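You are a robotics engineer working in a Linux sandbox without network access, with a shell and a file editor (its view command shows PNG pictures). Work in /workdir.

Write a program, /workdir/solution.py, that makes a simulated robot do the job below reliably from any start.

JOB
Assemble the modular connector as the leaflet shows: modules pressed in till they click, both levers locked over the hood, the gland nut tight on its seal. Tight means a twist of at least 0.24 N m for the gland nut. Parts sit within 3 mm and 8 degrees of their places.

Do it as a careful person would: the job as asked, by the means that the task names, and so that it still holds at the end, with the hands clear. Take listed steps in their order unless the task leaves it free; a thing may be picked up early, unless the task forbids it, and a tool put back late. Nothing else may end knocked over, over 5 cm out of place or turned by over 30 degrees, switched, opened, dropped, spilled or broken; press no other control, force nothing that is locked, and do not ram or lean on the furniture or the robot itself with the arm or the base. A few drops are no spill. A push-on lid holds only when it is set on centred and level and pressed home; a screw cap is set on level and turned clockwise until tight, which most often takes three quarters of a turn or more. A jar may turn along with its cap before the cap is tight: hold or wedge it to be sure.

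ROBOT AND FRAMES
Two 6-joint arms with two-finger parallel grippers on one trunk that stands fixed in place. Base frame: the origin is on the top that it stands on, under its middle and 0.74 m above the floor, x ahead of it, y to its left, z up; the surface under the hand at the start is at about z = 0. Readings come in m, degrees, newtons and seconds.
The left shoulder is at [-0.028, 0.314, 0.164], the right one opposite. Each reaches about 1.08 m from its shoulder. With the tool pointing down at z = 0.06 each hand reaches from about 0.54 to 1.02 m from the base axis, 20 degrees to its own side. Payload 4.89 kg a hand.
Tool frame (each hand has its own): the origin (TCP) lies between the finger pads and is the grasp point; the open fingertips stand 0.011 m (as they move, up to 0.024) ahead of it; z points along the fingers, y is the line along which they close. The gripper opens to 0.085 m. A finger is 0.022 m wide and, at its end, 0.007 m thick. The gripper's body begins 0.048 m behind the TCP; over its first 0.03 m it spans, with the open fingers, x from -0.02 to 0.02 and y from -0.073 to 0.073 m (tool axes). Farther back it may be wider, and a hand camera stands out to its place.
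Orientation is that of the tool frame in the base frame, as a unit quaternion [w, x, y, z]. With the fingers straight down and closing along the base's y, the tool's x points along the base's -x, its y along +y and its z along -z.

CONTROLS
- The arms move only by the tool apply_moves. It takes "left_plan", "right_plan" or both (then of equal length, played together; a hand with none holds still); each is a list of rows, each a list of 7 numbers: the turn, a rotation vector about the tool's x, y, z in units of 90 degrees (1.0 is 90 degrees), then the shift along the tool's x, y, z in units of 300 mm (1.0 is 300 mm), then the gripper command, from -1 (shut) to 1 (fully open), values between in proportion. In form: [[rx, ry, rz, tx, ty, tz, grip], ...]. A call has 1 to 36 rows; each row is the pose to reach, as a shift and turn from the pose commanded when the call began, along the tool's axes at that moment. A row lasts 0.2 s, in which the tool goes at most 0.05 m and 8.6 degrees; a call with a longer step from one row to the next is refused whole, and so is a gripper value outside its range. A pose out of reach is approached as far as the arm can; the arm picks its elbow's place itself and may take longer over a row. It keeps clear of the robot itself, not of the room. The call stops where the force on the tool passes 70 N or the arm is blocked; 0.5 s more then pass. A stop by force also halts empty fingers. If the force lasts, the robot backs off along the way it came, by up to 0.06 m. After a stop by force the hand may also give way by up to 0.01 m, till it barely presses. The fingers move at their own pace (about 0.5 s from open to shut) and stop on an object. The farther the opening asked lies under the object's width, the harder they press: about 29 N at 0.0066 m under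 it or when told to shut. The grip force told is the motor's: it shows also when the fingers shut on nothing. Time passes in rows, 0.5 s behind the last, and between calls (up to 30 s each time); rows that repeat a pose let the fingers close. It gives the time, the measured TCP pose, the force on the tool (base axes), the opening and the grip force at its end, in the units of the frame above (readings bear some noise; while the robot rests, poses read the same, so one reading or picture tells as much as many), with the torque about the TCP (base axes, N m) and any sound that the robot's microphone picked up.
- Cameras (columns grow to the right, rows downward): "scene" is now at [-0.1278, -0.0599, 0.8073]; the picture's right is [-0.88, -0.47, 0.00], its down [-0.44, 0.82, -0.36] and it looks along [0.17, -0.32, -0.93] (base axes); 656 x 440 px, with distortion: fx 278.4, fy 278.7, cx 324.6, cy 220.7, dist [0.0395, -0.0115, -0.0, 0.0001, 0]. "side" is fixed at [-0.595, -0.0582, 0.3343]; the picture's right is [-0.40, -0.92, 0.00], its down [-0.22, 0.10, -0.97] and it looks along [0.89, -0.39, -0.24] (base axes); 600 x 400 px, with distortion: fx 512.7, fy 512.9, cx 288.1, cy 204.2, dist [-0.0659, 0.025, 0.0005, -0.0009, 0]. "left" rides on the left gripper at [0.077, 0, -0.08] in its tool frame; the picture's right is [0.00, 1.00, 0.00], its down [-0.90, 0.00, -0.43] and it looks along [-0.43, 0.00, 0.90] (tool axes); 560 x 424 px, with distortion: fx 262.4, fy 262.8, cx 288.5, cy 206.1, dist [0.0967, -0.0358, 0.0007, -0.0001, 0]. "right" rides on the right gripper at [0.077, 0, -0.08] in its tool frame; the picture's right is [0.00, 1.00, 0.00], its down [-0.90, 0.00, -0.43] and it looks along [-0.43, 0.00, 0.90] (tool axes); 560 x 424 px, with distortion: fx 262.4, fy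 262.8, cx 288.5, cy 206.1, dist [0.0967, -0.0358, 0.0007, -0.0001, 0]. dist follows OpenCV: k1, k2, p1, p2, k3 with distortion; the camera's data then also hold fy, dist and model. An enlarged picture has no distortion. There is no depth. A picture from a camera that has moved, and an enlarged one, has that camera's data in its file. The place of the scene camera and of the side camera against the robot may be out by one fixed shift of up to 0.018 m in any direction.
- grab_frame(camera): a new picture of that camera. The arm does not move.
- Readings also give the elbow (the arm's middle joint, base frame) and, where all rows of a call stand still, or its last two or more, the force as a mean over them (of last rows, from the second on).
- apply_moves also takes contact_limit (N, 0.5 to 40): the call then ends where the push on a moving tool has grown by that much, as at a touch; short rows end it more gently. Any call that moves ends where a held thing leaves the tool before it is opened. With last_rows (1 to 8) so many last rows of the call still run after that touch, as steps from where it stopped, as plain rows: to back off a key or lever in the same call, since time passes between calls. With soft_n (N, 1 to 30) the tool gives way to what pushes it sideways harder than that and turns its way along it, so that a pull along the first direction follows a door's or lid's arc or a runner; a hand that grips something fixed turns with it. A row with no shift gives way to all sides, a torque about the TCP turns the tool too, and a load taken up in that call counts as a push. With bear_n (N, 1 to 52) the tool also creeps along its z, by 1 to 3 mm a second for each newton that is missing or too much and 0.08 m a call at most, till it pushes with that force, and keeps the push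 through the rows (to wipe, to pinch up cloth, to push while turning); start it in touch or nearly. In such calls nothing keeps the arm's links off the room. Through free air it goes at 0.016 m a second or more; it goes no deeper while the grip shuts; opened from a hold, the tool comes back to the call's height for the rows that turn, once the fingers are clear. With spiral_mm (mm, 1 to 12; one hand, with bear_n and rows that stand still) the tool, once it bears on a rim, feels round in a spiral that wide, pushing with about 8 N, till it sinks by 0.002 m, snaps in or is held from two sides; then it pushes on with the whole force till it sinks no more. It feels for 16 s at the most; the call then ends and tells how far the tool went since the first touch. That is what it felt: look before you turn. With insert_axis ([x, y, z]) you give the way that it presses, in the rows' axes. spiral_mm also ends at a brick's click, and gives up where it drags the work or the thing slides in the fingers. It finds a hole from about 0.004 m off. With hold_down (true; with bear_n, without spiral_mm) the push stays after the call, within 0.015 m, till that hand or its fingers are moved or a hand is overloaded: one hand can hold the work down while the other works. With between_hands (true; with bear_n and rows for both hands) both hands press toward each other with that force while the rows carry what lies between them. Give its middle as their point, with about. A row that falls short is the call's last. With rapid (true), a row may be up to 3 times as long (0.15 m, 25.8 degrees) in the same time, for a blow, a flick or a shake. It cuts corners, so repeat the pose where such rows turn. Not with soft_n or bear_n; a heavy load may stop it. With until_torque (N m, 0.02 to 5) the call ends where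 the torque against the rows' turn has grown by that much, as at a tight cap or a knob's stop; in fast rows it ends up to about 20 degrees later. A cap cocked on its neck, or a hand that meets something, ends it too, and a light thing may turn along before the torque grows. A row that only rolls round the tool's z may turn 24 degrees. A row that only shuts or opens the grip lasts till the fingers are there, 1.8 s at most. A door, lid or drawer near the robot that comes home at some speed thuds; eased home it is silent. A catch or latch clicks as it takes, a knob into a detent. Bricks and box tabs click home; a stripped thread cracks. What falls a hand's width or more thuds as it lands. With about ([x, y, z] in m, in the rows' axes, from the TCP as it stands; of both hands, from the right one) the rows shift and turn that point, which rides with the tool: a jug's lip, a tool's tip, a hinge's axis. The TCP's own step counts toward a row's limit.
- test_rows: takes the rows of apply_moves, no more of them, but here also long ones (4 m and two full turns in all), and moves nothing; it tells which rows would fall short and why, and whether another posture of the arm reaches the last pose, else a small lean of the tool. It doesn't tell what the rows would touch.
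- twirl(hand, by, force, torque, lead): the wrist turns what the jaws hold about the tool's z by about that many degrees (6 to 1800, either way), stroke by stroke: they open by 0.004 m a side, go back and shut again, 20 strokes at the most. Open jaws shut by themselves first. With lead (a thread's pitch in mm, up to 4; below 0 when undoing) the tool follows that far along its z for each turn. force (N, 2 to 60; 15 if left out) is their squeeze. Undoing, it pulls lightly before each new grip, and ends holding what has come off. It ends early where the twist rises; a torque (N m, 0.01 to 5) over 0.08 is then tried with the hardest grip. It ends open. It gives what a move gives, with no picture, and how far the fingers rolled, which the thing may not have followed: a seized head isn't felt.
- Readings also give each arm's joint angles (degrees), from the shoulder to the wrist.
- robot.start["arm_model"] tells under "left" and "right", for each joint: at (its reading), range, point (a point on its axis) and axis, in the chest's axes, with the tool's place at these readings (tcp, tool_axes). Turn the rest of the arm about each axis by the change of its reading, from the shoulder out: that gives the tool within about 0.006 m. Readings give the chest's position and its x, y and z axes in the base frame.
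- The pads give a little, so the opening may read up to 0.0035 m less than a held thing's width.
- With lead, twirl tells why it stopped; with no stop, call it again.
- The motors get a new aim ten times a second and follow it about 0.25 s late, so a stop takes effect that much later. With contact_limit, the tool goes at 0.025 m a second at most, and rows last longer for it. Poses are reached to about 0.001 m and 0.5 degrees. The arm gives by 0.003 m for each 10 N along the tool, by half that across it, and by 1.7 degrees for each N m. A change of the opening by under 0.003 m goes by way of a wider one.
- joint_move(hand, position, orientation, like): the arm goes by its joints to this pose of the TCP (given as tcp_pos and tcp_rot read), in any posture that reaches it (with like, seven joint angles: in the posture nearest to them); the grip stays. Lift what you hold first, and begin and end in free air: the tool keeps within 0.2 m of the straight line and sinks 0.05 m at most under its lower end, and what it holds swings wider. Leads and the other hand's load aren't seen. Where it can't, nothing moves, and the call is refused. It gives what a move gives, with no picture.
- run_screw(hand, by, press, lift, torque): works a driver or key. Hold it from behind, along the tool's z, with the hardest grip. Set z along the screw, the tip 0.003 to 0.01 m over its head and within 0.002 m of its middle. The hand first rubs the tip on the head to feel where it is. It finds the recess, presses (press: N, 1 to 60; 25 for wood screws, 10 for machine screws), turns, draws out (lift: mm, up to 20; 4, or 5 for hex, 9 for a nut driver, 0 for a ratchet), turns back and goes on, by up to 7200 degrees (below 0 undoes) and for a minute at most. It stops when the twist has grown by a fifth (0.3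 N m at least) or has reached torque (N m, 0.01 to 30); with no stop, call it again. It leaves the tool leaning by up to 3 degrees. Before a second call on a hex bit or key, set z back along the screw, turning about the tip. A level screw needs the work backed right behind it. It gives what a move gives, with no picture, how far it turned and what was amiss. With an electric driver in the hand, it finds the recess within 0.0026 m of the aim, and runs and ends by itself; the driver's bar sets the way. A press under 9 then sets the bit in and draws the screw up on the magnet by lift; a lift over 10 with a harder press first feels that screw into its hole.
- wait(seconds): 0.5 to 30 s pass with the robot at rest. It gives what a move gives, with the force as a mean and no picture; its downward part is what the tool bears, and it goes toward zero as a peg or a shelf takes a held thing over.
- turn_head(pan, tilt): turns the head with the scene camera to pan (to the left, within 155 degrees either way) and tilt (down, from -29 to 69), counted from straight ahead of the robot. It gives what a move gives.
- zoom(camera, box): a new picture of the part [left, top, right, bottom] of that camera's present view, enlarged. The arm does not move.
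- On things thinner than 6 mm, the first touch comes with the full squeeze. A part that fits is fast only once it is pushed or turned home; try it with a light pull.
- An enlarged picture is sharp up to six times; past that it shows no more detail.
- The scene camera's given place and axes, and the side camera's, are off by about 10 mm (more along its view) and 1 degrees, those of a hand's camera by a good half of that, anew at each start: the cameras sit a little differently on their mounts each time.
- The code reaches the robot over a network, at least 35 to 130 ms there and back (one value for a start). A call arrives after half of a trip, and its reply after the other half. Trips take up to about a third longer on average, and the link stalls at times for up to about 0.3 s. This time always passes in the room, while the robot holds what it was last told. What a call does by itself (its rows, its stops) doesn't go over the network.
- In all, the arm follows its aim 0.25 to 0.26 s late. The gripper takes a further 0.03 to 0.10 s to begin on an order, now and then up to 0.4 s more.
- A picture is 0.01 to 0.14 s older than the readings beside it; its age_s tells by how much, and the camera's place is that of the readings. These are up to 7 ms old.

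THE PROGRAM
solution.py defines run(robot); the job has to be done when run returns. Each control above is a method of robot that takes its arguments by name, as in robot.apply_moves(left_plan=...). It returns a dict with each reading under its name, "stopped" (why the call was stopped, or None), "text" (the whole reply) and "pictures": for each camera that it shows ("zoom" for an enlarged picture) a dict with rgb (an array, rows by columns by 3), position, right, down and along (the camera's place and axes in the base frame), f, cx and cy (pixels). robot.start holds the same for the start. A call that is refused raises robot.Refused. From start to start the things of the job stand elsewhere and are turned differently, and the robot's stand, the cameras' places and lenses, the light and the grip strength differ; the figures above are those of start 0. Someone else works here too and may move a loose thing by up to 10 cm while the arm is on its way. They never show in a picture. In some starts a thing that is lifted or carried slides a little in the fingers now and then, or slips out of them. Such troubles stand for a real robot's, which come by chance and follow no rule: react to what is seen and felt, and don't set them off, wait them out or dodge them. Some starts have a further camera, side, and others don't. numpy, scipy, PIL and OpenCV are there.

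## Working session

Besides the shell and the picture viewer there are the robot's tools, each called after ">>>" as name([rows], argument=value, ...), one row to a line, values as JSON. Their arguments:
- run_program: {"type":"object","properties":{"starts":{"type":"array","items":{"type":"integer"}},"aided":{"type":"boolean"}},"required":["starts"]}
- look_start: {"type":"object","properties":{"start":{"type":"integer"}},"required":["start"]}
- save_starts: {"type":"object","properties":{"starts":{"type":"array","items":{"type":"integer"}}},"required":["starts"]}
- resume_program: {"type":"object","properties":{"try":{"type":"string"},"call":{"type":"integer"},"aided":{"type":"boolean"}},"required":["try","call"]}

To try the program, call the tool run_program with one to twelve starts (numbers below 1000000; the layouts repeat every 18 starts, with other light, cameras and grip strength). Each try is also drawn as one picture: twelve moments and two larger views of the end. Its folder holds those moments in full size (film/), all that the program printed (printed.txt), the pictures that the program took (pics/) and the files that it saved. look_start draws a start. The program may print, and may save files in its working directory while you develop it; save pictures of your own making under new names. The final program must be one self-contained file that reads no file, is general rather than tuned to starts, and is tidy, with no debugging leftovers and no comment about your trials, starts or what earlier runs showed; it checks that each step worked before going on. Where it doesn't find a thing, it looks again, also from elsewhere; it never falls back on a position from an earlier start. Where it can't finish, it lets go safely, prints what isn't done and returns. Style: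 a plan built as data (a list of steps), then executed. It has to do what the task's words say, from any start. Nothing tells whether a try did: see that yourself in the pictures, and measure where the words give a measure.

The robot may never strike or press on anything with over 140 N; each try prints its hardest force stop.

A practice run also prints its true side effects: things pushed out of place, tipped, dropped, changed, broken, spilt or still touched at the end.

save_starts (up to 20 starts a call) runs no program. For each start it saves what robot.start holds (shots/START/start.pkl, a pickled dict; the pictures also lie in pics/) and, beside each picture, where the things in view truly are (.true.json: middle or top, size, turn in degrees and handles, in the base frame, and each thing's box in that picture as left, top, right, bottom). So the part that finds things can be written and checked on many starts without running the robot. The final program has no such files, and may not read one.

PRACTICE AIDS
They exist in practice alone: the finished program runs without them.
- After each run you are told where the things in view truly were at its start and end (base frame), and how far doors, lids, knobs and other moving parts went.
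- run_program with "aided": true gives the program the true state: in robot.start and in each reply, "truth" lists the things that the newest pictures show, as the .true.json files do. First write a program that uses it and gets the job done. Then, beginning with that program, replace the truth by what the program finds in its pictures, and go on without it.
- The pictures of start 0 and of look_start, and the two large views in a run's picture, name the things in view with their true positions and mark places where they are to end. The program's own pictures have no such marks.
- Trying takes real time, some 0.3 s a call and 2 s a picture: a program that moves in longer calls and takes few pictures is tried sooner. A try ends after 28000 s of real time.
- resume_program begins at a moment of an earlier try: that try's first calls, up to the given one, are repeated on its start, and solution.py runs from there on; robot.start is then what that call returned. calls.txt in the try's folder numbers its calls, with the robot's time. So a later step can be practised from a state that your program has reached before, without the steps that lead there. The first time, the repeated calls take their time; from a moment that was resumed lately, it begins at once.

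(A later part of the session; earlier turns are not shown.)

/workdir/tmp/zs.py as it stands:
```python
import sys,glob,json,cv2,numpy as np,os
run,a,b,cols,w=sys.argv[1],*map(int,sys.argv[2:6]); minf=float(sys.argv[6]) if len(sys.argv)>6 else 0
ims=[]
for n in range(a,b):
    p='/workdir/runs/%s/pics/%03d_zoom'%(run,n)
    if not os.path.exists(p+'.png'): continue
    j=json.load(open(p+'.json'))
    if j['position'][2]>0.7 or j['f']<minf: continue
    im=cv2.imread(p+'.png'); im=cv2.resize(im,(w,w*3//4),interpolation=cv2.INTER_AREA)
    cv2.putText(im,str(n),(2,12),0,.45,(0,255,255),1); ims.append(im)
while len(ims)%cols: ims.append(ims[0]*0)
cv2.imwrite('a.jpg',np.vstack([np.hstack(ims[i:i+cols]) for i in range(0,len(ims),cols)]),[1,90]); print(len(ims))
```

>>> run_program(starts=[610,611,612,613,614,615,616,617,618,619])

```text
start 610: the program ran to its end; ended at 946 s after 328 calls; force stops 0; side effects: none; picture: runs/051_start610/film.png
truly, at the start (base frame, m): connector housing middle [0.101, 0.204, 0.024], turned -133.0 degrees; connector hood middle [0.268, 0.195, 0.037], turned -125.0 degrees; gland seal middle [0.084, -0.007, 0.011], turned -5.0 degrees; orange signal module middle [0.334, 0.325, 0.021], turned 44.0 degrees; green data module middle [0.195, 0.296, 0.021], turned -144.0 degrees; blue air module middle [0.373, 0.38, 0.021], turned -125.0 degrees; gland nut middle [-0.025, 0.286, 0.011], turned 9.0 degrees; leaflet middle [0.364, 0.034, 0.133], turned -128.0 degrees; module board middle [0.276, 0.389, 0.009], turned -135.0 degrees
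truly, at the end (base frame, m): connector housing middle [0.101, 0.204, 0.024], turned -133.0 degrees; connector hood middle [0.102, 0.204, 0.077], turned 47.0 degrees; gland seal middle [0.101, 0.204, 0.111], turned -67.0 degrees; orange signal module middle [0.107, 0.21, 0.045], turned -132.0 degrees; green data module middle [0.095, 0.197, 0.045], turned -132.0 degrees; blue air module middle [0.083, 0.184, 0.045], turned -133.0 degrees; gland nut middle [0.102, 0.204, 0.114], turned -159.0 degrees
truly, parts that move: left locking lever turns from 0 (shut) to 50 (open) degrees: 50 at the start, -0 to 50 on the way, 0 at the end; right locking lever turns from 0 (shut) to 50 (open) degrees: 50 at the start, -0 to 50 on the way, 0 at the end
done: all things found
done: room to work on the housing
done: grey module upright and within reach
done: orange module upright and within reach
done: green module upright and within reach
done: blue module upright and within reach
done: hood upright and within reach
done: seal upright and within reach
done: nut upright and within reach
done: grey module clicked into its slot
done: orange module clicked into its slot
done: green module clicked into its slot
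done: blue module clicked into its slot
done: hood on the housing
done: first lever locked
done: second lever locked
done: seal in the gland
done: gland nut tight
done: hands clear

start 611: the program ran to its end; ended at 907 s after 358 calls; force stops 0; side effects: none; picture: runs/051_start611/film.png
truly, at the start (base frame, m): connector housing middle [0.164, 0.055, 0.024], turned 97.0 degrees; connector hood middle [0.252, 0.278, 0.037], turned -86.0 degrees; gland seal middle [0.132, 0.291, 0.011], turned 40.0 degrees; grey power module middle [0.343, -0.103, 0.021], turned 72.0 degrees; orange signal module middle [0.316, -0.055, 0.021], turned 131.0 degrees; green data module middle [0.314, 0.151, 0.021], turned 115.0 degrees; blue air module middle [0.273, -0.209, 0.021], turned 88.0 degrees; gland nut middle [0.002, 0.144, 0.011], turned -73.0 degrees
truly, at the end (base frame, m): connector housing middle [0.164, 0.055, 0.024], turned 97.0 degrees; connector hood middle [0.164, 0.055, 0.077], turned -83.0 degrees; gland seal middle [0.164, 0.055, 0.111], turned -74.0 degrees; grey power module middle [0.167, 0.028, 0.045], turned -83.0 degrees; orange signal module middle [0.165, 0.046, 0.045], turned -83.0 degrees; green data module middle [0.163, 0.064, 0.045], turned -83.0 degrees; blue air module middle [0.16, 0.082, 0.045], turned 97.0 degrees; gland nut middle [0.164, 0.055, 0.114], turned -111.0 degrees
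truly, parts that move: right locking lever turns from 0 (shut) to 50 (open) degrees: 50 at the start, -0 to 50 on the way, 0 at the end; left locking lever turns from 0 (shut) to 50 (open) degrees: 50 at the start, -0 to 50 on the way, 0 at the end
done: all things found
done: room to work on the housing
done: grey module upright and within reach
done: orange module upright and within reach
done: green module upright and within reach
done: blue module upright and within reach
done: hood upright and within reach
done: seal upright and within reach
done: nut upright and within reach
done: grey module clicked into its slot
done: orange module clicked into its slot
done: green module clicked into its slot
setback: the blue module slipped out of the fingers
done: blue module clicked into its slot
setback: the hood slipped out of the fingers
done: hood on the housing
done: first lever locked
done: second lever locked
setback: the seal slipped out of the fingers
setback: the left arm was held up: the fingers did not close squarely on the seal
done: seal in the gland
setback: the nut slipped out of the fingers
done: gland nut tight
done: hands clear

start 612: the program ran to its end; ended at 839 s after 347 calls; force stops 0; side effects: none; picture: runs/051_start612/film.png
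truly, at the start (base frame, m): connector housing middle [0.205, -0.29, 0.024], turned -45.0 degrees; connector hood middle [0.396, -0.389, 0.037], turned -142.0 degrees; gland seal middle [0.26, -0.583, 0.011], turned -137.0 degrees; grey power module middle [0.175, -0.149, 0.021], turned -45.0 degrees; orange signal module middle [0.159, -0.092, 0.021], turned 76.0 degrees; green data module middle [-0.02, -0.081, 0.021], turned -124.0 degrees; blue air module middle [0.028, -0.264, 0.024], turned -86.0 degrees; gland nut middle [0.301, -0.426, 0.011], turned -110.0 degrees; leaflet middle [0.426, -0.093, 0.133], turned -37.0 degrees
truly, at the end (base frame, m): connector housing middle [0.205, -0.29, 0.024], turned -45.0 degrees; connector hood middle [0.205, -0.29, 0.077], turned -46.0 degrees; gland seal middle [0.205, -0.29, 0.111], turned 71.0 degrees; grey power module middle [0.186, -0.271, 0.045], turned 135.0 degrees; orange signal module middle [0.199, -0.284, 0.045], turned -45.0 degrees; green data module middle [0.212, -0.296, 0.045], turned 135.0 degrees; blue air module middle [0.224, -0.309, 0.045], turned 135.0 degrees; gland nut middle [0.205, -0.29, 0.114], turned 45.0 degrees
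truly, parts that move: right locking lever turns from 0 (shut) to 50 (open) degrees: 50 at the start, 0 to 50 on the way, 0 at the end; left locking lever turns from 0 (shut) to 50 (open) degrees: 50 at the start, -0 to 50 on the way, 0 at the end
done: all things found
done: room to work on the housing
done: grey module upright and within reach
done: orange module upright and within reach
done: green module upright and within reach
done: blue module upright and within reach
done: hood upright and within reach
done: seal upright and within reach
done: nut upright and within reach
done: grey module clicked into its slot
done: orange module clicked into its slot
done: green module clicked into its slot
done: blue module clicked into its slot
done: hood on the housing
done: first lever locked
done: second lever locked
done: seal in the gland
done: gland nut tight
done: hands clear

start 613: the program ran to its end; ended at 918 s after 356 calls; force stops 0; side effects: none; picture: runs/051_start613/film.png
truly, at the start (base frame, m): connector housing middle [0.205, 0.29, 0.024], turned -135.0 degrees; connector hood middle [0.161, 0.088, 0.037], turned -158.0 degrees; gland seal middle [0.087, 0.154, 0.011], turned -37.0 degrees; grey power module middle [0.335, 0.358, 0.007], turned -15.0 degrees; orange signal module middle [0.337, 0.285, 0.021], turned 68.0 degrees; green data module middle [0.29, 0.376, 0.021], turned -119.0 degrees; blue air module middle [0.341, 0.509, 0.007], turned -101.0 degrees; gland nut middle [0.273, 0.208, 0.011], turned 63.0 degrees; leaflet middle [0.418, 0.061, 0.133], turned -130.0 degrees; module board middle [0.382, 0.447, 0.009], turned -164.0 degrees; right locking lever middle [0.163, 0.248, 0.026], turned to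 50.0 degrees (shut 0.0, open 50.0); left locking lever middle [0.247, 0.332, 0.026], turned to 50.0 degrees (shut 0.0, open 50.0)
truly, at the end (base frame, m): connector housing middle [0.177, 0.296, 0.024], turned -135.0 degrees; connector hood middle [0.177, 0.296, 0.077], turned -135.0 degrees; gland seal middle [0.177, 0.296, 0.111], turned -110.0 degrees; grey power module middle [0.196, 0.316, 0.045], turned 45.0 degrees; orange signal module middle [0.183, 0.303, 0.045], turned 45.0 degrees; green data module middle [0.17, 0.29, 0.045], turned -135.0 degrees; blue air module middle [0.158, 0.277, 0.045], turned -135.0 degrees; gland nut middle [0.177, 0.296, 0.114], turned 50.0 degrees
truly, parts that move: right locking lever turns from 0 (shut) to 50 (open) degrees: 50 at the start, -0 to 50 on the way, 0 at the end; left locking lever turns from 0 (shut) to 50 (open) degrees: 50 at the start, -0 to 50 on the way, 0 at the end
done: all things found
done: room to work on the housing
done: grey module upright and within reach
done: orange module upright and within reach
done: green module upright and within reach
setback: the blue module slipped out of the fingers
setback: the blue module slipped out of the fingers
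done: blue module upright and within reach
done: hood upright and within reach
done: seal upright and within reach
done: nut upright and within reach
done: grey module clicked into its slot
done: orange module clicked into its slot
done: green module clicked into its slot
done: blue module clicked into its slot
done: hood on the housing
done: first lever locked
done: second lever locked
done: seal in the gland
done: gland nut tight
done: hands clear

start 614: the program ran to its end; ended at 569 s after 254 calls; force stops 0; side effects: none; picture: runs/051_start614/film.png
truly, at the start (base frame, m): connector housing middle [0.162, 0.201, 0.024], turned -90.0 degrees; connector hood middle [0.255, 0.001, 0.037], turned -21.0 degrees; gland seal middle [0.044, 0.201, 0.011], turned 153.0 degrees; grey power module middle [0.273, 0.16, 0.021], turned -25.0 degrees; orange signal module middle [0.342, 0.386, 0.021], turned -58.0 degrees; green data module middle [0.272, 0.318, 0.021], turned -35.0 degrees; blue air module middle [0.27, 0.381, 0.021], turned -58.0 degrees; gland nut middle [0.08, 0.064, 0.011], turned 134.0 degrees; leaflet middle [0.501, 0.29, 0.133], turned -85.0 degrees; module board middle [0.17, 0.42, 0.009], turned -90.0 degrees; left locking lever middle [0.163, 0.26, 0.026], turned to 50.0 degrees (shut 0.0, open 50.0); right locking lever middle [0.162, 0.141, 0.026], turned to 50.0 degrees (shut 0.0, open 50.0)
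truly, at the end (base frame, m): connector housing middle [0.162, 0.201, 0.024], turned -90.0 degrees; connector hood middle [0.162, 0.201, 0.077], turned 89.0 degrees; gland seal middle [0.162, 0.201, 0.111], turned -49.0 degrees; grey power module middle [0.162, 0.228, 0.045], turned 90.0 degrees; orange signal module middle [0.162, 0.21, 0.045], turned -91.0 degrees; green data module middle [0.162, 0.192, 0.045], turned -91.0 degrees; blue air module middle [0.162, 0.174, 0.045], turned -90.0 degrees; gland nut middle [0.162, 0.201, 0.114], turned 62.0 degrees
truly, parts that move: left locking lever turns from 0 (shut) to 50 (open) degrees: 50 at the start, -0 to 50 on the way, 0 at the end; right locking lever turns from 0 (shut) to 50 (open) degrees: 50 at the start, -0 to 50 on the way, 0 at the end
done: all things found
done: room to work on the housing
done: grey module upright and within reach
done: orange module upright and within reach
done: green module upright and within reach
done: blue module upright and within reach
done: hood upright and within reach
done: seal upright and within reach
done: nut upright and within reach
done: grey module clicked into its slot
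done: orange module clicked into its slot
done: green module clicked into its slot
done: blue module clicked into its slot
done: hood on the housing
done: first lever locked
done: second lever locked
done: seal in the gland
done: gland nut tight
done: hands clear

start 615: the program ran to its end; ended at 862 s after 346 calls; force stops 0; side effects: none; picture: runs/051_start615/film.png
truly, at the start (base frame, m): connector housing middle [0.204, 0.308, 0.024], turned -133.0 degrees; connector hood middle [0.059, 0.15, 0.037], turned -47.0 degrees; gland seal middle [0.018, 0.243, 0.011], turned -83.0 degrees; grey power module middle [0.541, 0.496, 0.021], turned 8.0 degrees; orange signal module middle [0.519, 0.371, 0.021], turned -78.0 degrees; green data module middle [0.246, 0.168, 0.021], turned 31.0 degrees; blue air module middle [0.345, 0.285, 0.021], turned -19.0 degrees; gland nut middle [0.188, 0.042, 0.011], turned -93.0 degrees; leaflet middle [0.433, 0.062, 0.133], turned -134.0 degrees; module board middle [0.346, 0.46, 0.009], turned -135.0 degrees; left locking lever middle [0.245, 0.351, 0.026], turned to 50.0 degrees (shut 0.0, open 50.0)
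truly, at the end (base frame, m): connector housing middle [0.204, 0.308, 0.024], turned -133.0 degrees; connector hood middle [0.204, 0.308, 0.077], turned 46.0 degrees; gland seal middle [0.204, 0.308, 0.111], turned -91.0 degrees; grey power module middle [0.223, 0.328, 0.045], turned 47.0 degrees; orange signal module middle [0.21, 0.315, 0.045], turned 47.0 degrees; green data module middle [0.198, 0.301, 0.045], turned 47.0 degrees; blue air module middle [0.186, 0.288, 0.045], turned -133.0 degrees; gland nut middle [0.204, 0.308, 0.114], turned -130.0 degrees
truly, parts that move: left locking lever turns from 0 (shut) to 50 (open) degrees: 50 at the start, -0 to 50 on the way, 0 at the end; right locking lever turns from 0 (shut) to 50 (open) degrees: 50 at the start, -0 to 50 on the way, 0 at the end
done: all things found
done: room to work on the housing
done: grey module upright and within reach
done: orange module upright and within reach
done: green module upright and within reach
done: blue module upright and within reach
done: hood upright and within reach
done: seal upright and within reach
done: nut upright and within reach
done: grey module clicked into its slot
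done: orange module clicked into its slot
done: green module clicked into its slot
done: blue module clicked into its slot
done: hood on the housing
done: first lever locked
done: second lever locked
setback: the right arm was held up: the fingers did not close squarely on the seal
done: seal in the gland
done: gland nut tight
done: hands clear

start 616: the program ran to its end; ended at 819 s after 319 calls; force stops 0; side effects: none; picture: runs/051_start616/film.png
truly, at the start (base frame, m): connector housing middle [0.135, 0.238, 0.024], turned -134.0 degrees; connector hood middle [-0.073, 0.144, 0.037], turned 56.0 degrees; gland seal middle [0.086, 0.045, 0.011], turned 120.0 degrees; grey power module middle [0.217, 0.349, 0.021], turned -154.0 degrees; orange signal module middle [0.515, 0.418, 0.021], turned 127.0 degrees; green data module middle [0.288, 0.491, 0.021], turned -158.0 degrees; blue air module middle [0.281, 0.292, 0.021], turned -136.0 degrees; gland nut middle [0.21, 0.111, 0.011], turned 105.0 degrees; leaflet middle [0.466, 0.066, 0.133], turned -136.0 degrees; module board middle [0.311, 0.424, 0.009], turned -135.0 degrees
truly, at the end (base frame, m): connector housing middle [0.135, 0.238, 0.024], turned -134.0 degrees; connector hood middle [0.135, 0.238, 0.077], turned 46.0 degrees; gland seal middle [0.135, 0.238, 0.111], turned -162.0 degrees; grey power module middle [0.154, 0.257, 0.045], turned 46.0 degrees; orange signal module middle [0.142, 0.244, 0.045], turned -134.0 degrees; green data module middle [0.129, 0.231, 0.045], turned 46.0 degrees; blue air module middle [0.117, 0.218, 0.045], turned -134.0 degrees; gland nut middle [0.135, 0.238, 0.114], turned -133.0 degrees
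truly, parts that move: left locking lever turns from 0 (shut) to 50 (open) degrees: 50 at the start, -0 to 50 on the way, 0 at the end; right locking lever turns from 0 (shut) to 50 (open) degrees: 50 at the start, -0 to 50 on the way, 0 at the end
done: all things found
done: room to work on the housing
done: grey module upright and within reach
done: orange module upright and within reach
done: green module upright and within reach
done: blue module upright and within reach
done: hood upright and within reach
done: seal upright and within reach
done: nut upright and within reach
done: grey module clicked into its slot
done: orange module clicked into its slot
done: green module clicked into its slot
done: blue module clicked into its slot
done: hood on the housing
done: first lever locked
done: second lever locked
done: seal in the gland
done: gland nut tight
done: hands clear

start 617: the program ran to its end; ended at 805 s after 321 calls; force stops 0; side effects: none; picture: runs/051_start617/film.png
truly, at the start (base frame, m): connector housing middle [0.215, 0.264, 0.024], turned -132.0 degrees; connector hood middle [0.116, 0.121, 0.037], turned 28.0 degrees; gland seal middle [0.211, 0.097, 0.011], turned -38.0 degrees; grey power module middle [0.537, 0.464, 0.021], turned 13.0 degrees; orange signal module middle [0.362, 0.594, 0.007], turned 0.0 degrees; green data module middle [0.338, 0.33, 0.021], turned -142.0 degrees; blue air module middle [0.485, 0.582, 0.021], turned 26.0 degrees; gland nut middle [0.039, 0.282, 0.011], turned -79.0 degrees; leaflet middle [0.473, 0.158, 0.133], turned -130.0 degrees; module board middle [0.313, 0.477, 0.009], turned -145.0 degrees; right locking lever middle [0.176, 0.219, 0.026], turned to 50.0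 degrees (shut 0.0, open 50.0); left locking lever middle [0.255, 0.308, 0.026], turned to 50.0 degrees (shut 0.0, open 50.0)
truly, at the end (base frame, m): connector housing middle [0.215, 0.264, 0.024], turned -132.0 degrees; connector hood middle [0.215, 0.264, 0.077], turned 48.0 degrees; gland seal middle [0.215, 0.264, 0.111], turned -33.0 degrees; grey power module middle [0.233, 0.284, 0.045], turned -132.0 degrees; orange signal module middle [0.221, 0.271, 0.045], turned -131.0 degrees; green data module middle [0.209, 0.257, 0.045], turned -131.0 degrees; blue air module middle [0.197, 0.244, 0.045], turned 49.0 degrees; gland nut middle [0.215, 0.264, 0.114], turned 172.0 degrees
truly, parts that move: right locking lever turns from 0 (shut) to 50 (open) degrees: 50 at the start, -0 to 50 on the way, 0 at the end; left locking lever turns from 0 (shut) to 50 (open) degrees: 50 at the start, -0 to 50 on the way, 0 at the end
done: all things found
done: room to work on the housing
done: grey module upright and within reach
done: orange module upright and within reach
done: green module upright and within reach
done: blue module upright and within reach
done: hood upright and within reach
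done: seal upright and within reach
done: nut upright and within reach
done: grey module clicked into its slot
done: orange module clicked into its slot
done: green module clicked into its slot
done: blue module clicked into its slot
done: hood on the housing
done: first lever locked
done: second lever locked
done: seal in the gland
done: gland nut tight
done: hands clear

start 618: the program ran to its end; ended at 777 s after 300 calls; force stops 0; side effects: none; picture: runs/051_start618/film.png
truly, at the start (base frame, m): connector housing middle [0.16, 0.05, 0.024], turned 90.0 degrees; connector hood middle [0.086, 0.212, 0.037], turned -15.0 degrees; gland seal middle [0.074, 0.081, 0.011], turned -174.0 degrees; grey power module middle [0.268, 0.131, 0.021], turned 130.0 degrees; orange signal module middle [0.085, -0.266, 0.021], turned 105.0 degrees; green data module middle [-0.025, -0.157, 0.021], turned 144.0 degrees; blue air module middle [0.065, -0.061, 0.021], turned -139.0 degrees; gland nut middle [0.222, 0.222, 0.011], turned -132.0 degrees; left locking lever middle [0.16, -0.009, 0.026], turned to 50.0 degrees (shut 0.0, open 50.0); right locking lever middle [0.16, 0.11, 0.026], turned to 50.0 degrees (shut 0.0, open 50.0)
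truly, at the end (base frame, m): connector housing middle [0.16, 0.05, 0.024], turned 90.0 degrees; connector hood middle [0.16, 0.05, 0.077], turned 89.0 degrees; gland seal middle [0.16, 0.05, 0.111], turned 67.0 degrees; grey power module middle [0.16, 0.023, 0.045], turned 90.0 degrees; orange signal module middle [0.16, 0.041, 0.045], turned 90.0 degrees; green data module middle [0.16, 0.059, 0.045], turned 90.0 degrees; blue air module middle [0.16, 0.077, 0.045], turned 90.0 degrees; gland nut middle [0.16, 0.05, 0.114], turned -54.0 degrees
truly, parts that move: left locking lever turns from 0 (shut) to 50 (open) degrees: 50 at the start, -0 to 50 on the way, 0 at the end; right locking lever turns from 0 (shut) to 50 (open) degrees: 50 at the start, -0 to 50 on the way, 0 at the end
done: all things found
done: room to work on the housing
done: grey module upright and within reach
done: orange module upright and within reach
done: green module upright and within reach
done: blue module upright and within reach
done: hood upright and within reach
done: seal upright and within reach
done: nut upright and within reach
done: grey module clicked into its slot
done: orange module clicked into its slot
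done: green module clicked into its slot
done: blue module clicked into its slot
setback: the hood slipped out of the fingers
setback: the right arm was held up: the fingers met something on the way to the hood
done: hood on the housing
done: first lever locked
done: second lever locked
done: seal in the gland
done: gland nut tight
done: hands clear

start 619: the program ran to its end; ended at 897 s after 340 calls; force stops 0; side effects: none; picture: runs/051_start619/film.png
truly, at the start (base frame, m): connector housing middle [0.2, -0.313, 0.024], turned -34.0 degrees; connector hood middle [0.22, -0.542, 0.037], turned 132.0 degrees; gland seal middle [0.214, -0.147, 0.011], turned -131.0 degrees; grey power module middle [-0.155, -0.239, 0.021], turned 106.0 degrees; orange signal module middle [0.231, -0.188, 0.021], turned 93.0 degrees; green data module middle [0.15, -0.111, 0.021], turned -35.0 degrees; blue air module middle [0.045, -0.263, 0.021], turned 17.0 degrees; gland nut middle [0.357, -0.357, 0.011], turned 33.0 degrees; leaflet middle [0.428, -0.17, 0.133], turned -42.0 degrees; right locking lever middle [0.249, -0.346, 0.026], turned to 50.0 degrees (shut 0.0, open 50.0); left locking lever middle [0.15, -0.279, 0.026], turned to 50.0 degrees (shut 0.0, open 50.0); module board middle [0.035, -0.148, 0.009], turned -45.0 degrees
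truly, at the end (base frame, m): connector housing middle [0.2, -0.313, 0.024], turned -34.0 degrees; connector hood middle [0.199, -0.313, 0.077], turned 145.0 degrees; gland seal middle [0.2, -0.312, 0.111], turned -15.0 degrees; orange signal module middle [0.192, -0.308, 0.045], turned 146.0 degrees; green data module middle [0.207, -0.318, 0.045], turned 146.0 degrees; blue air module middle [0.222, -0.328, 0.045], turned -34.0 degrees; gland nut middle [0.199, -0.313, 0.114], turned -2.0 degrees
truly, parts that move: right locking lever turns from 0 (shut) to 50 (open) degrees: 50 at the start, -0 to 50 on the way, 0 at the end; left locking lever turns from 0 (shut) to 50 (open) degrees: 50 at the start, -0 to 50 on the way, 0 at the end
done: all things found
done: room to work on the housing
done: grey module upright and within reach
done: orange module upright and within reach
done: green module upright and within reach
done: blue module upright and within reach
done: hood upright and within reach
done: seal upright and within reach
done: nut upright and within reach
done: grey module clicked into its slot
done: orange module clicked into its slot
done: green module clicked into its slot
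done: blue module clicked into its slot
done: hood on the housing
done: first lever locked
done: second lever locked
done: seal in the gland
done: gland nut tight
done: hands clear
```

```bash
cd /workdir/tmp; python3 zs.py 050_start601 235 300 5 340
```

```text
10
```

View /workdir/tmp/a.jpg

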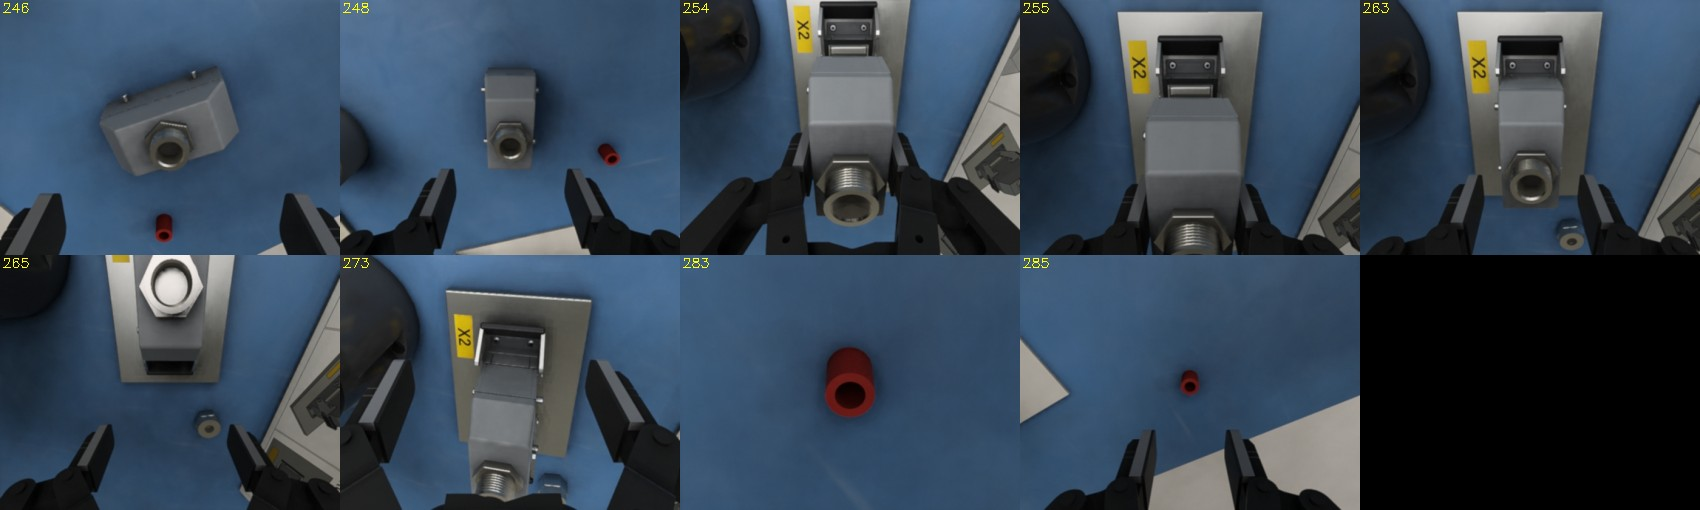

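```bash
cd /workdir; cmp solution.py tmp/clean_050.py; for r in 050_start601 051_start610 051_start619; do echo $r; awk '$4=="zoom"{ if (p==$1-1) printf "%s ", $1; p=$1}' runs/$r/calls.txt; echo; done
```

```text
050_start601
7 8 9 49 69 90 114 131 152 174 195 216 256 257 258 275 289 307 
051_start610
7 8 9 89 111 133 156 178 199 222 262 280 
051_start619
8 9 10 50 70 91 113 134 155 178 200 222 256 274 
```

```bash
cd /workdir; cat > solution.py <<'E'
def run(robot):
    for c in ("right", "left", "scene"):
        robot.grab_frame(camera=c)
E
cat solution.py
```

```text
def run(robot):
    for c in ("right", "left", "scene"):
        robot.grab_frame(camera=c)
```

>>> resume_program(try="050_start601", call=207)

```text
start 601: the program ran to its end; ended at 592 s after 3 calls; force stops 0; side effects: none; picture: runs/052_start601/film.png
truly, at the start (base frame, m): connector housing middle [0.2, -0.313, 0.024], turned -34.0 degrees; connector hood middle [0.22, -0.542, 0.037], turned 132.0 degrees; gland seal middle [0.214, -0.147, 0.011], turned -131.0 degrees; grey power module middle [-0.155, -0.239, 0.021], turned 106.0 degrees; orange signal module middle [0.231, -0.188, 0.021], turned 93.0 degrees; green data module middle [0.15, -0.111, 0.021], turned -35.0 degrees; blue air module middle [0.045, -0.263, 0.021], turned 17.0 degrees; gland nut middle [0.357, -0.357, 0.011], turned 33.0 degrees; leaflet middle [0.428, -0.17, 0.133], turned -42.0 degrees; right locking lever middle [0.249, -0.346, 0.026], turned to 50.0 degrees (shut 0.0, open 50.0); left locking lever middle [0.15, -0.279, 0.026], turned to 50.0 degrees (shut 0.0, open 50.0)
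truly, at the end (base frame, m): connector housing middle [0.2, -0.313, 0.024], turned -34.0 degrees; connector hood middle [0.166, 0.133, 0.037], turned 120.0 degrees; gland seal middle [0.284, 0.149, 0.011], turned 51.0 degrees; grey power module middle [0.177, -0.298, 0.045], turned 145.0 degrees; orange signal module middle [0.192, -0.308, 0.045], turned 146.0 degrees; green data module middle [0.207, -0.318, 0.045], turned 146.0 degrees; blue air module middle [0.222, -0.328, 0.045], turned -34.0 degrees; gland nut middle [0.357, -0.357, 0.011], turned 33.0 degrees; module board middle [0.035, -0.148, 0.009], turned -45.0 degrees; leaflet middle [0.428, -0.17, 0.133], turned -42.0 degrees; left locking lever middle [0.15, -0.279, 0.026], turned to 50.0 degrees (shut 0.0, open 50.0)
truly, parts that move: right locking lever turns from 0 (shut) to 50 (open) degrees: 50 at the start, 50 to 50 on the way, 50 at the end; left locking lever turns from 0 (shut) to 50 (open) degrees: 50 at the start, 50 to 50 on the way, 50 at the end
```

>>> resume_program(try="051_start610", call=212)

```text
start 610: the program ran to its end; ended at 631 s after 3 calls; force stops 0; side effects: none; picture: runs/053_start610/film.png
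truly, at the start (base frame, m): connector housing middle [0.101, 0.204, 0.024], turned -133.0 degrees; connector hood middle [0.268, 0.195, 0.037], turned -125.0 degrees; gland seal middle [0.084, -0.007, 0.011], turned -5.0 degrees; orange signal module middle [0.334, 0.325, 0.021], turned 44.0 degrees; green data module middle [0.195, 0.296, 0.021], turned -144.0 degrees; blue air module middle [0.373, 0.38, 0.021], turned -125.0 degrees; gland nut middle [-0.025, 0.286, 0.011], turned 9.0 degrees; leaflet middle [0.364, 0.034, 0.133], turned -128.0 degrees; module board middle [0.276, 0.389, 0.009], turned -135.0 degrees
truly, at the end (base frame, m): connector housing middle [0.101, 0.204, 0.024], turned -133.0 degrees; connector hood middle [0.268, 0.195, 0.037], turned -125.0 degrees; gland seal middle [-0.24, -0.225, 0.011], turned -12.0 degrees; grey power module middle [0.12, 0.224, 0.045], turned -132.0 degrees; orange signal module middle [0.107, 0.21, 0.045], turned -132.0 degrees; green data module middle [0.095, 0.197, 0.045], turned -132.0 degrees; blue air module middle [0.083, 0.184, 0.045], turned -133.0 degrees; gland nut middle [-0.025, 0.286, 0.011], turned 9.0 degrees; left locking lever middle [0.142, 0.248, 0.026], turned to 50.0 degrees (shut 0.0, open 50.0); leaflet middle [0.364, 0.034, 0.133], turned -128.0 degrees; right locking lever middle [0.061, 0.16, 0.026], turned to 50.0 degrees (shut 0.0, open 50.0); module board middle [0.276, 0.389, 0.009], turned -135.0 degrees
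truly, parts that move: left locking lever turns from 0 (shut) to 50 (open) degrees: 50 at the start, 50 to 50 on the way, 50 at the end; right locking lever turns from 0 (shut) to 50 (open) degrees: 50 at the start, 50 to 50 on the way, 50 at the end
```

>>> resume_program(try="051_start619", call=213)

```text
start 619: the program ran to its end; ended at 615 s after 3 calls; force stops 0; side effects: none; picture: runs/054_start619/film.png
truly, at the start (base frame, m): connector housing middle [0.2, -0.313, 0.024], turned -34.0 degrees; connector hood middle [0.22, -0.542, 0.037], turned 132.0 degrees; gland seal middle [0.214, -0.147, 0.011], turned -131.0 degrees; grey power module middle [-0.155, -0.239, 0.021], turned 106.0 degrees; orange signal module middle [0.231, -0.188, 0.021], turned 93.0 degrees; green data module middle [0.15, -0.111, 0.021], turned -35.0 degrees; blue air module middle [0.045, -0.263, 0.021], turned 17.0 degrees; gland nut middle [0.357, -0.357, 0.011], turned 33.0 degrees; leaflet middle [0.428, -0.17, 0.133], turned -42.0 degrees; right locking lever middle [0.249, -0.346, 0.026], turned to 50.0 degrees (shut 0.0, open 50.0); left locking lever middle [0.15, -0.279, 0.026], turned to 50.0 degrees (shut 0.0, open 50.0); module board middle [0.035, -0.148, 0.009], turned -45.0 degrees
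truly, at the end (base frame, m): connector housing middle [0.2, -0.313, 0.024], turned -34.0 degrees; connector hood middle [0.165, 0.133, 0.037], turned 105.0 degrees; gland seal middle [0.15, -0.03, 0.011], turned 33.0 degrees; grey power module middle [0.177, -0.298, 0.045], turned 146.0 degrees; orange signal module middle [0.192, -0.308, 0.045], turned 146.0 degrees; green data module middle [0.207, -0.318, 0.045], turned 146.0 degrees; blue air module middle [0.222, -0.328, 0.045], turned -35.0 degrees; gland nut middle [0.357, -0.357, 0.011], turned 33.0 degrees; module board middle [0.035, -0.148, 0.009], turned -45.0 degrees; leaflet middle [0.428, -0.17, 0.133], turned -42.0 degrees; left locking lever middle [0.15, -0.279, 0.026], turned to 50.0 degrees (shut 0.0, open 50.0)
truly, parts that move: right locking lever turns from 0 (shut) to 50 (open) degrees: 50 at the start, 50 to 50 on the way, 50 at the end; left locking lever turns from 0 (shut) to 50 (open) degrees: 50 at the start, 50 to 50 on the way, 50 at the end
```

```bash
cd /workdir; cp tmp/clean_050.py solution.py; cmp solution.py runs/051_start619/solution.py && echo same as tested; grep -n "open(\|pickle\|truth\|imwrite" solution.py; grep -c "" solution.py; grep -h setback runs/05[01]_*/printed.txt | sort | uniq -c; grep -l slipped runs/05[01]_*/printed.txt
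```

```text
same as tested
2075
      3 setback: the blue module slipped out of the fingers
      1 setback: the green module slipped out of the fingers
      2 setback: the hood slipped out of the fingers
      1 setback: the housing is not where it should be
      2 setback: the left arm was held up: the fingers did not close squarely on the seal
      2 setback: the nut slipped out of the fingers
      1 setback: the right arm was held up: the fingers did not close squarely on the hood
      1 setback: the right arm was held up: the fingers did not close squarely on the seal
      1 setback: the right arm was held up: the fingers met something on the way to the hood
      2 setback: the seal slipped out of the fingers
runs/050_start601/printed.txt
runs/050_start608/printed.txt
runs/050_start609/printed.txt
runs/051_start611/printed.txt
runs/051_start613/printed.txt
runs/051_start618/printed.txt
```

View /workdir/runs/051_start611/film.png

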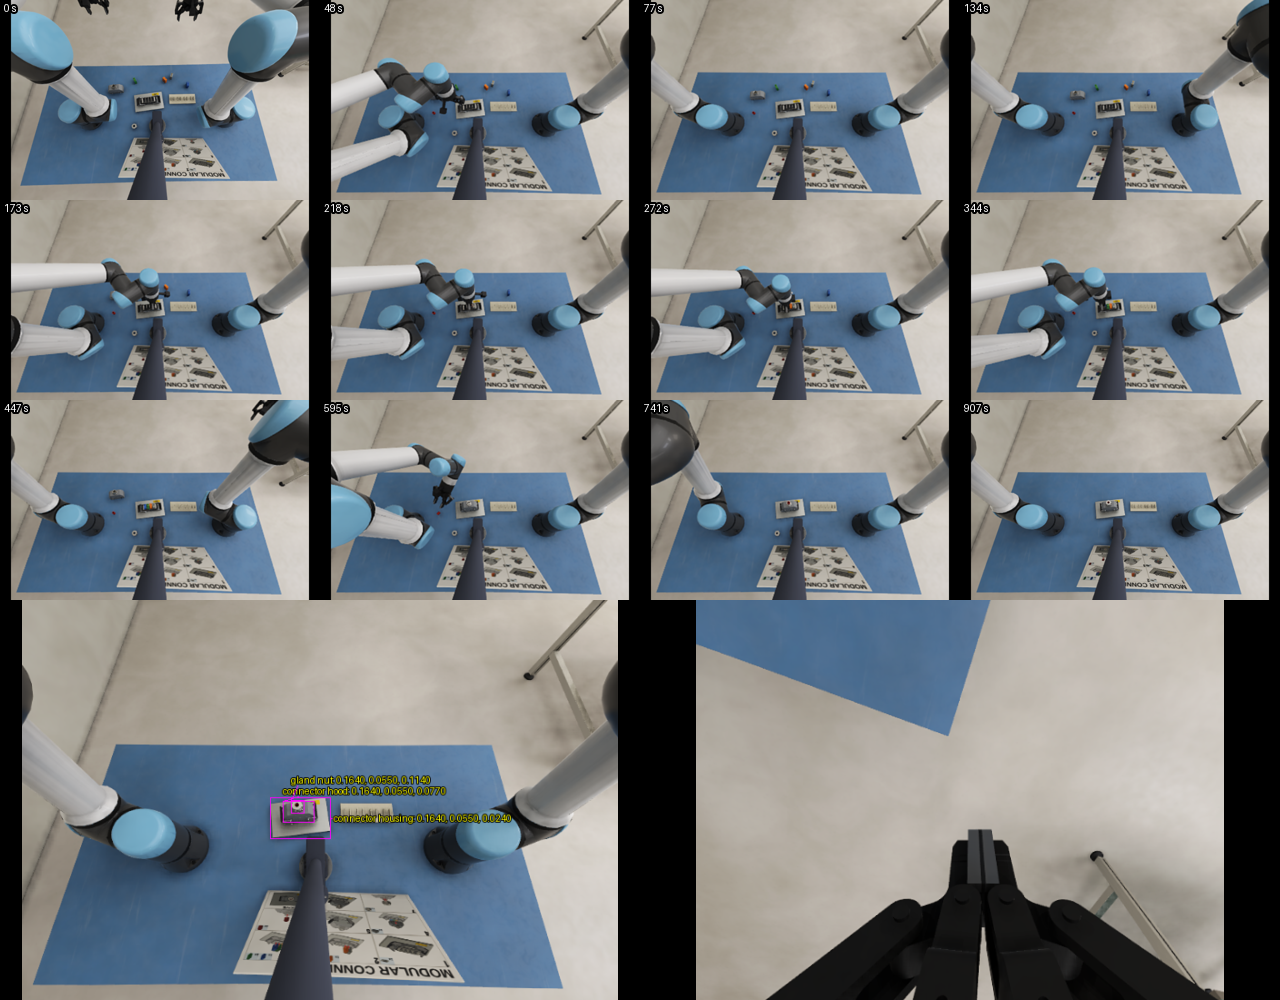

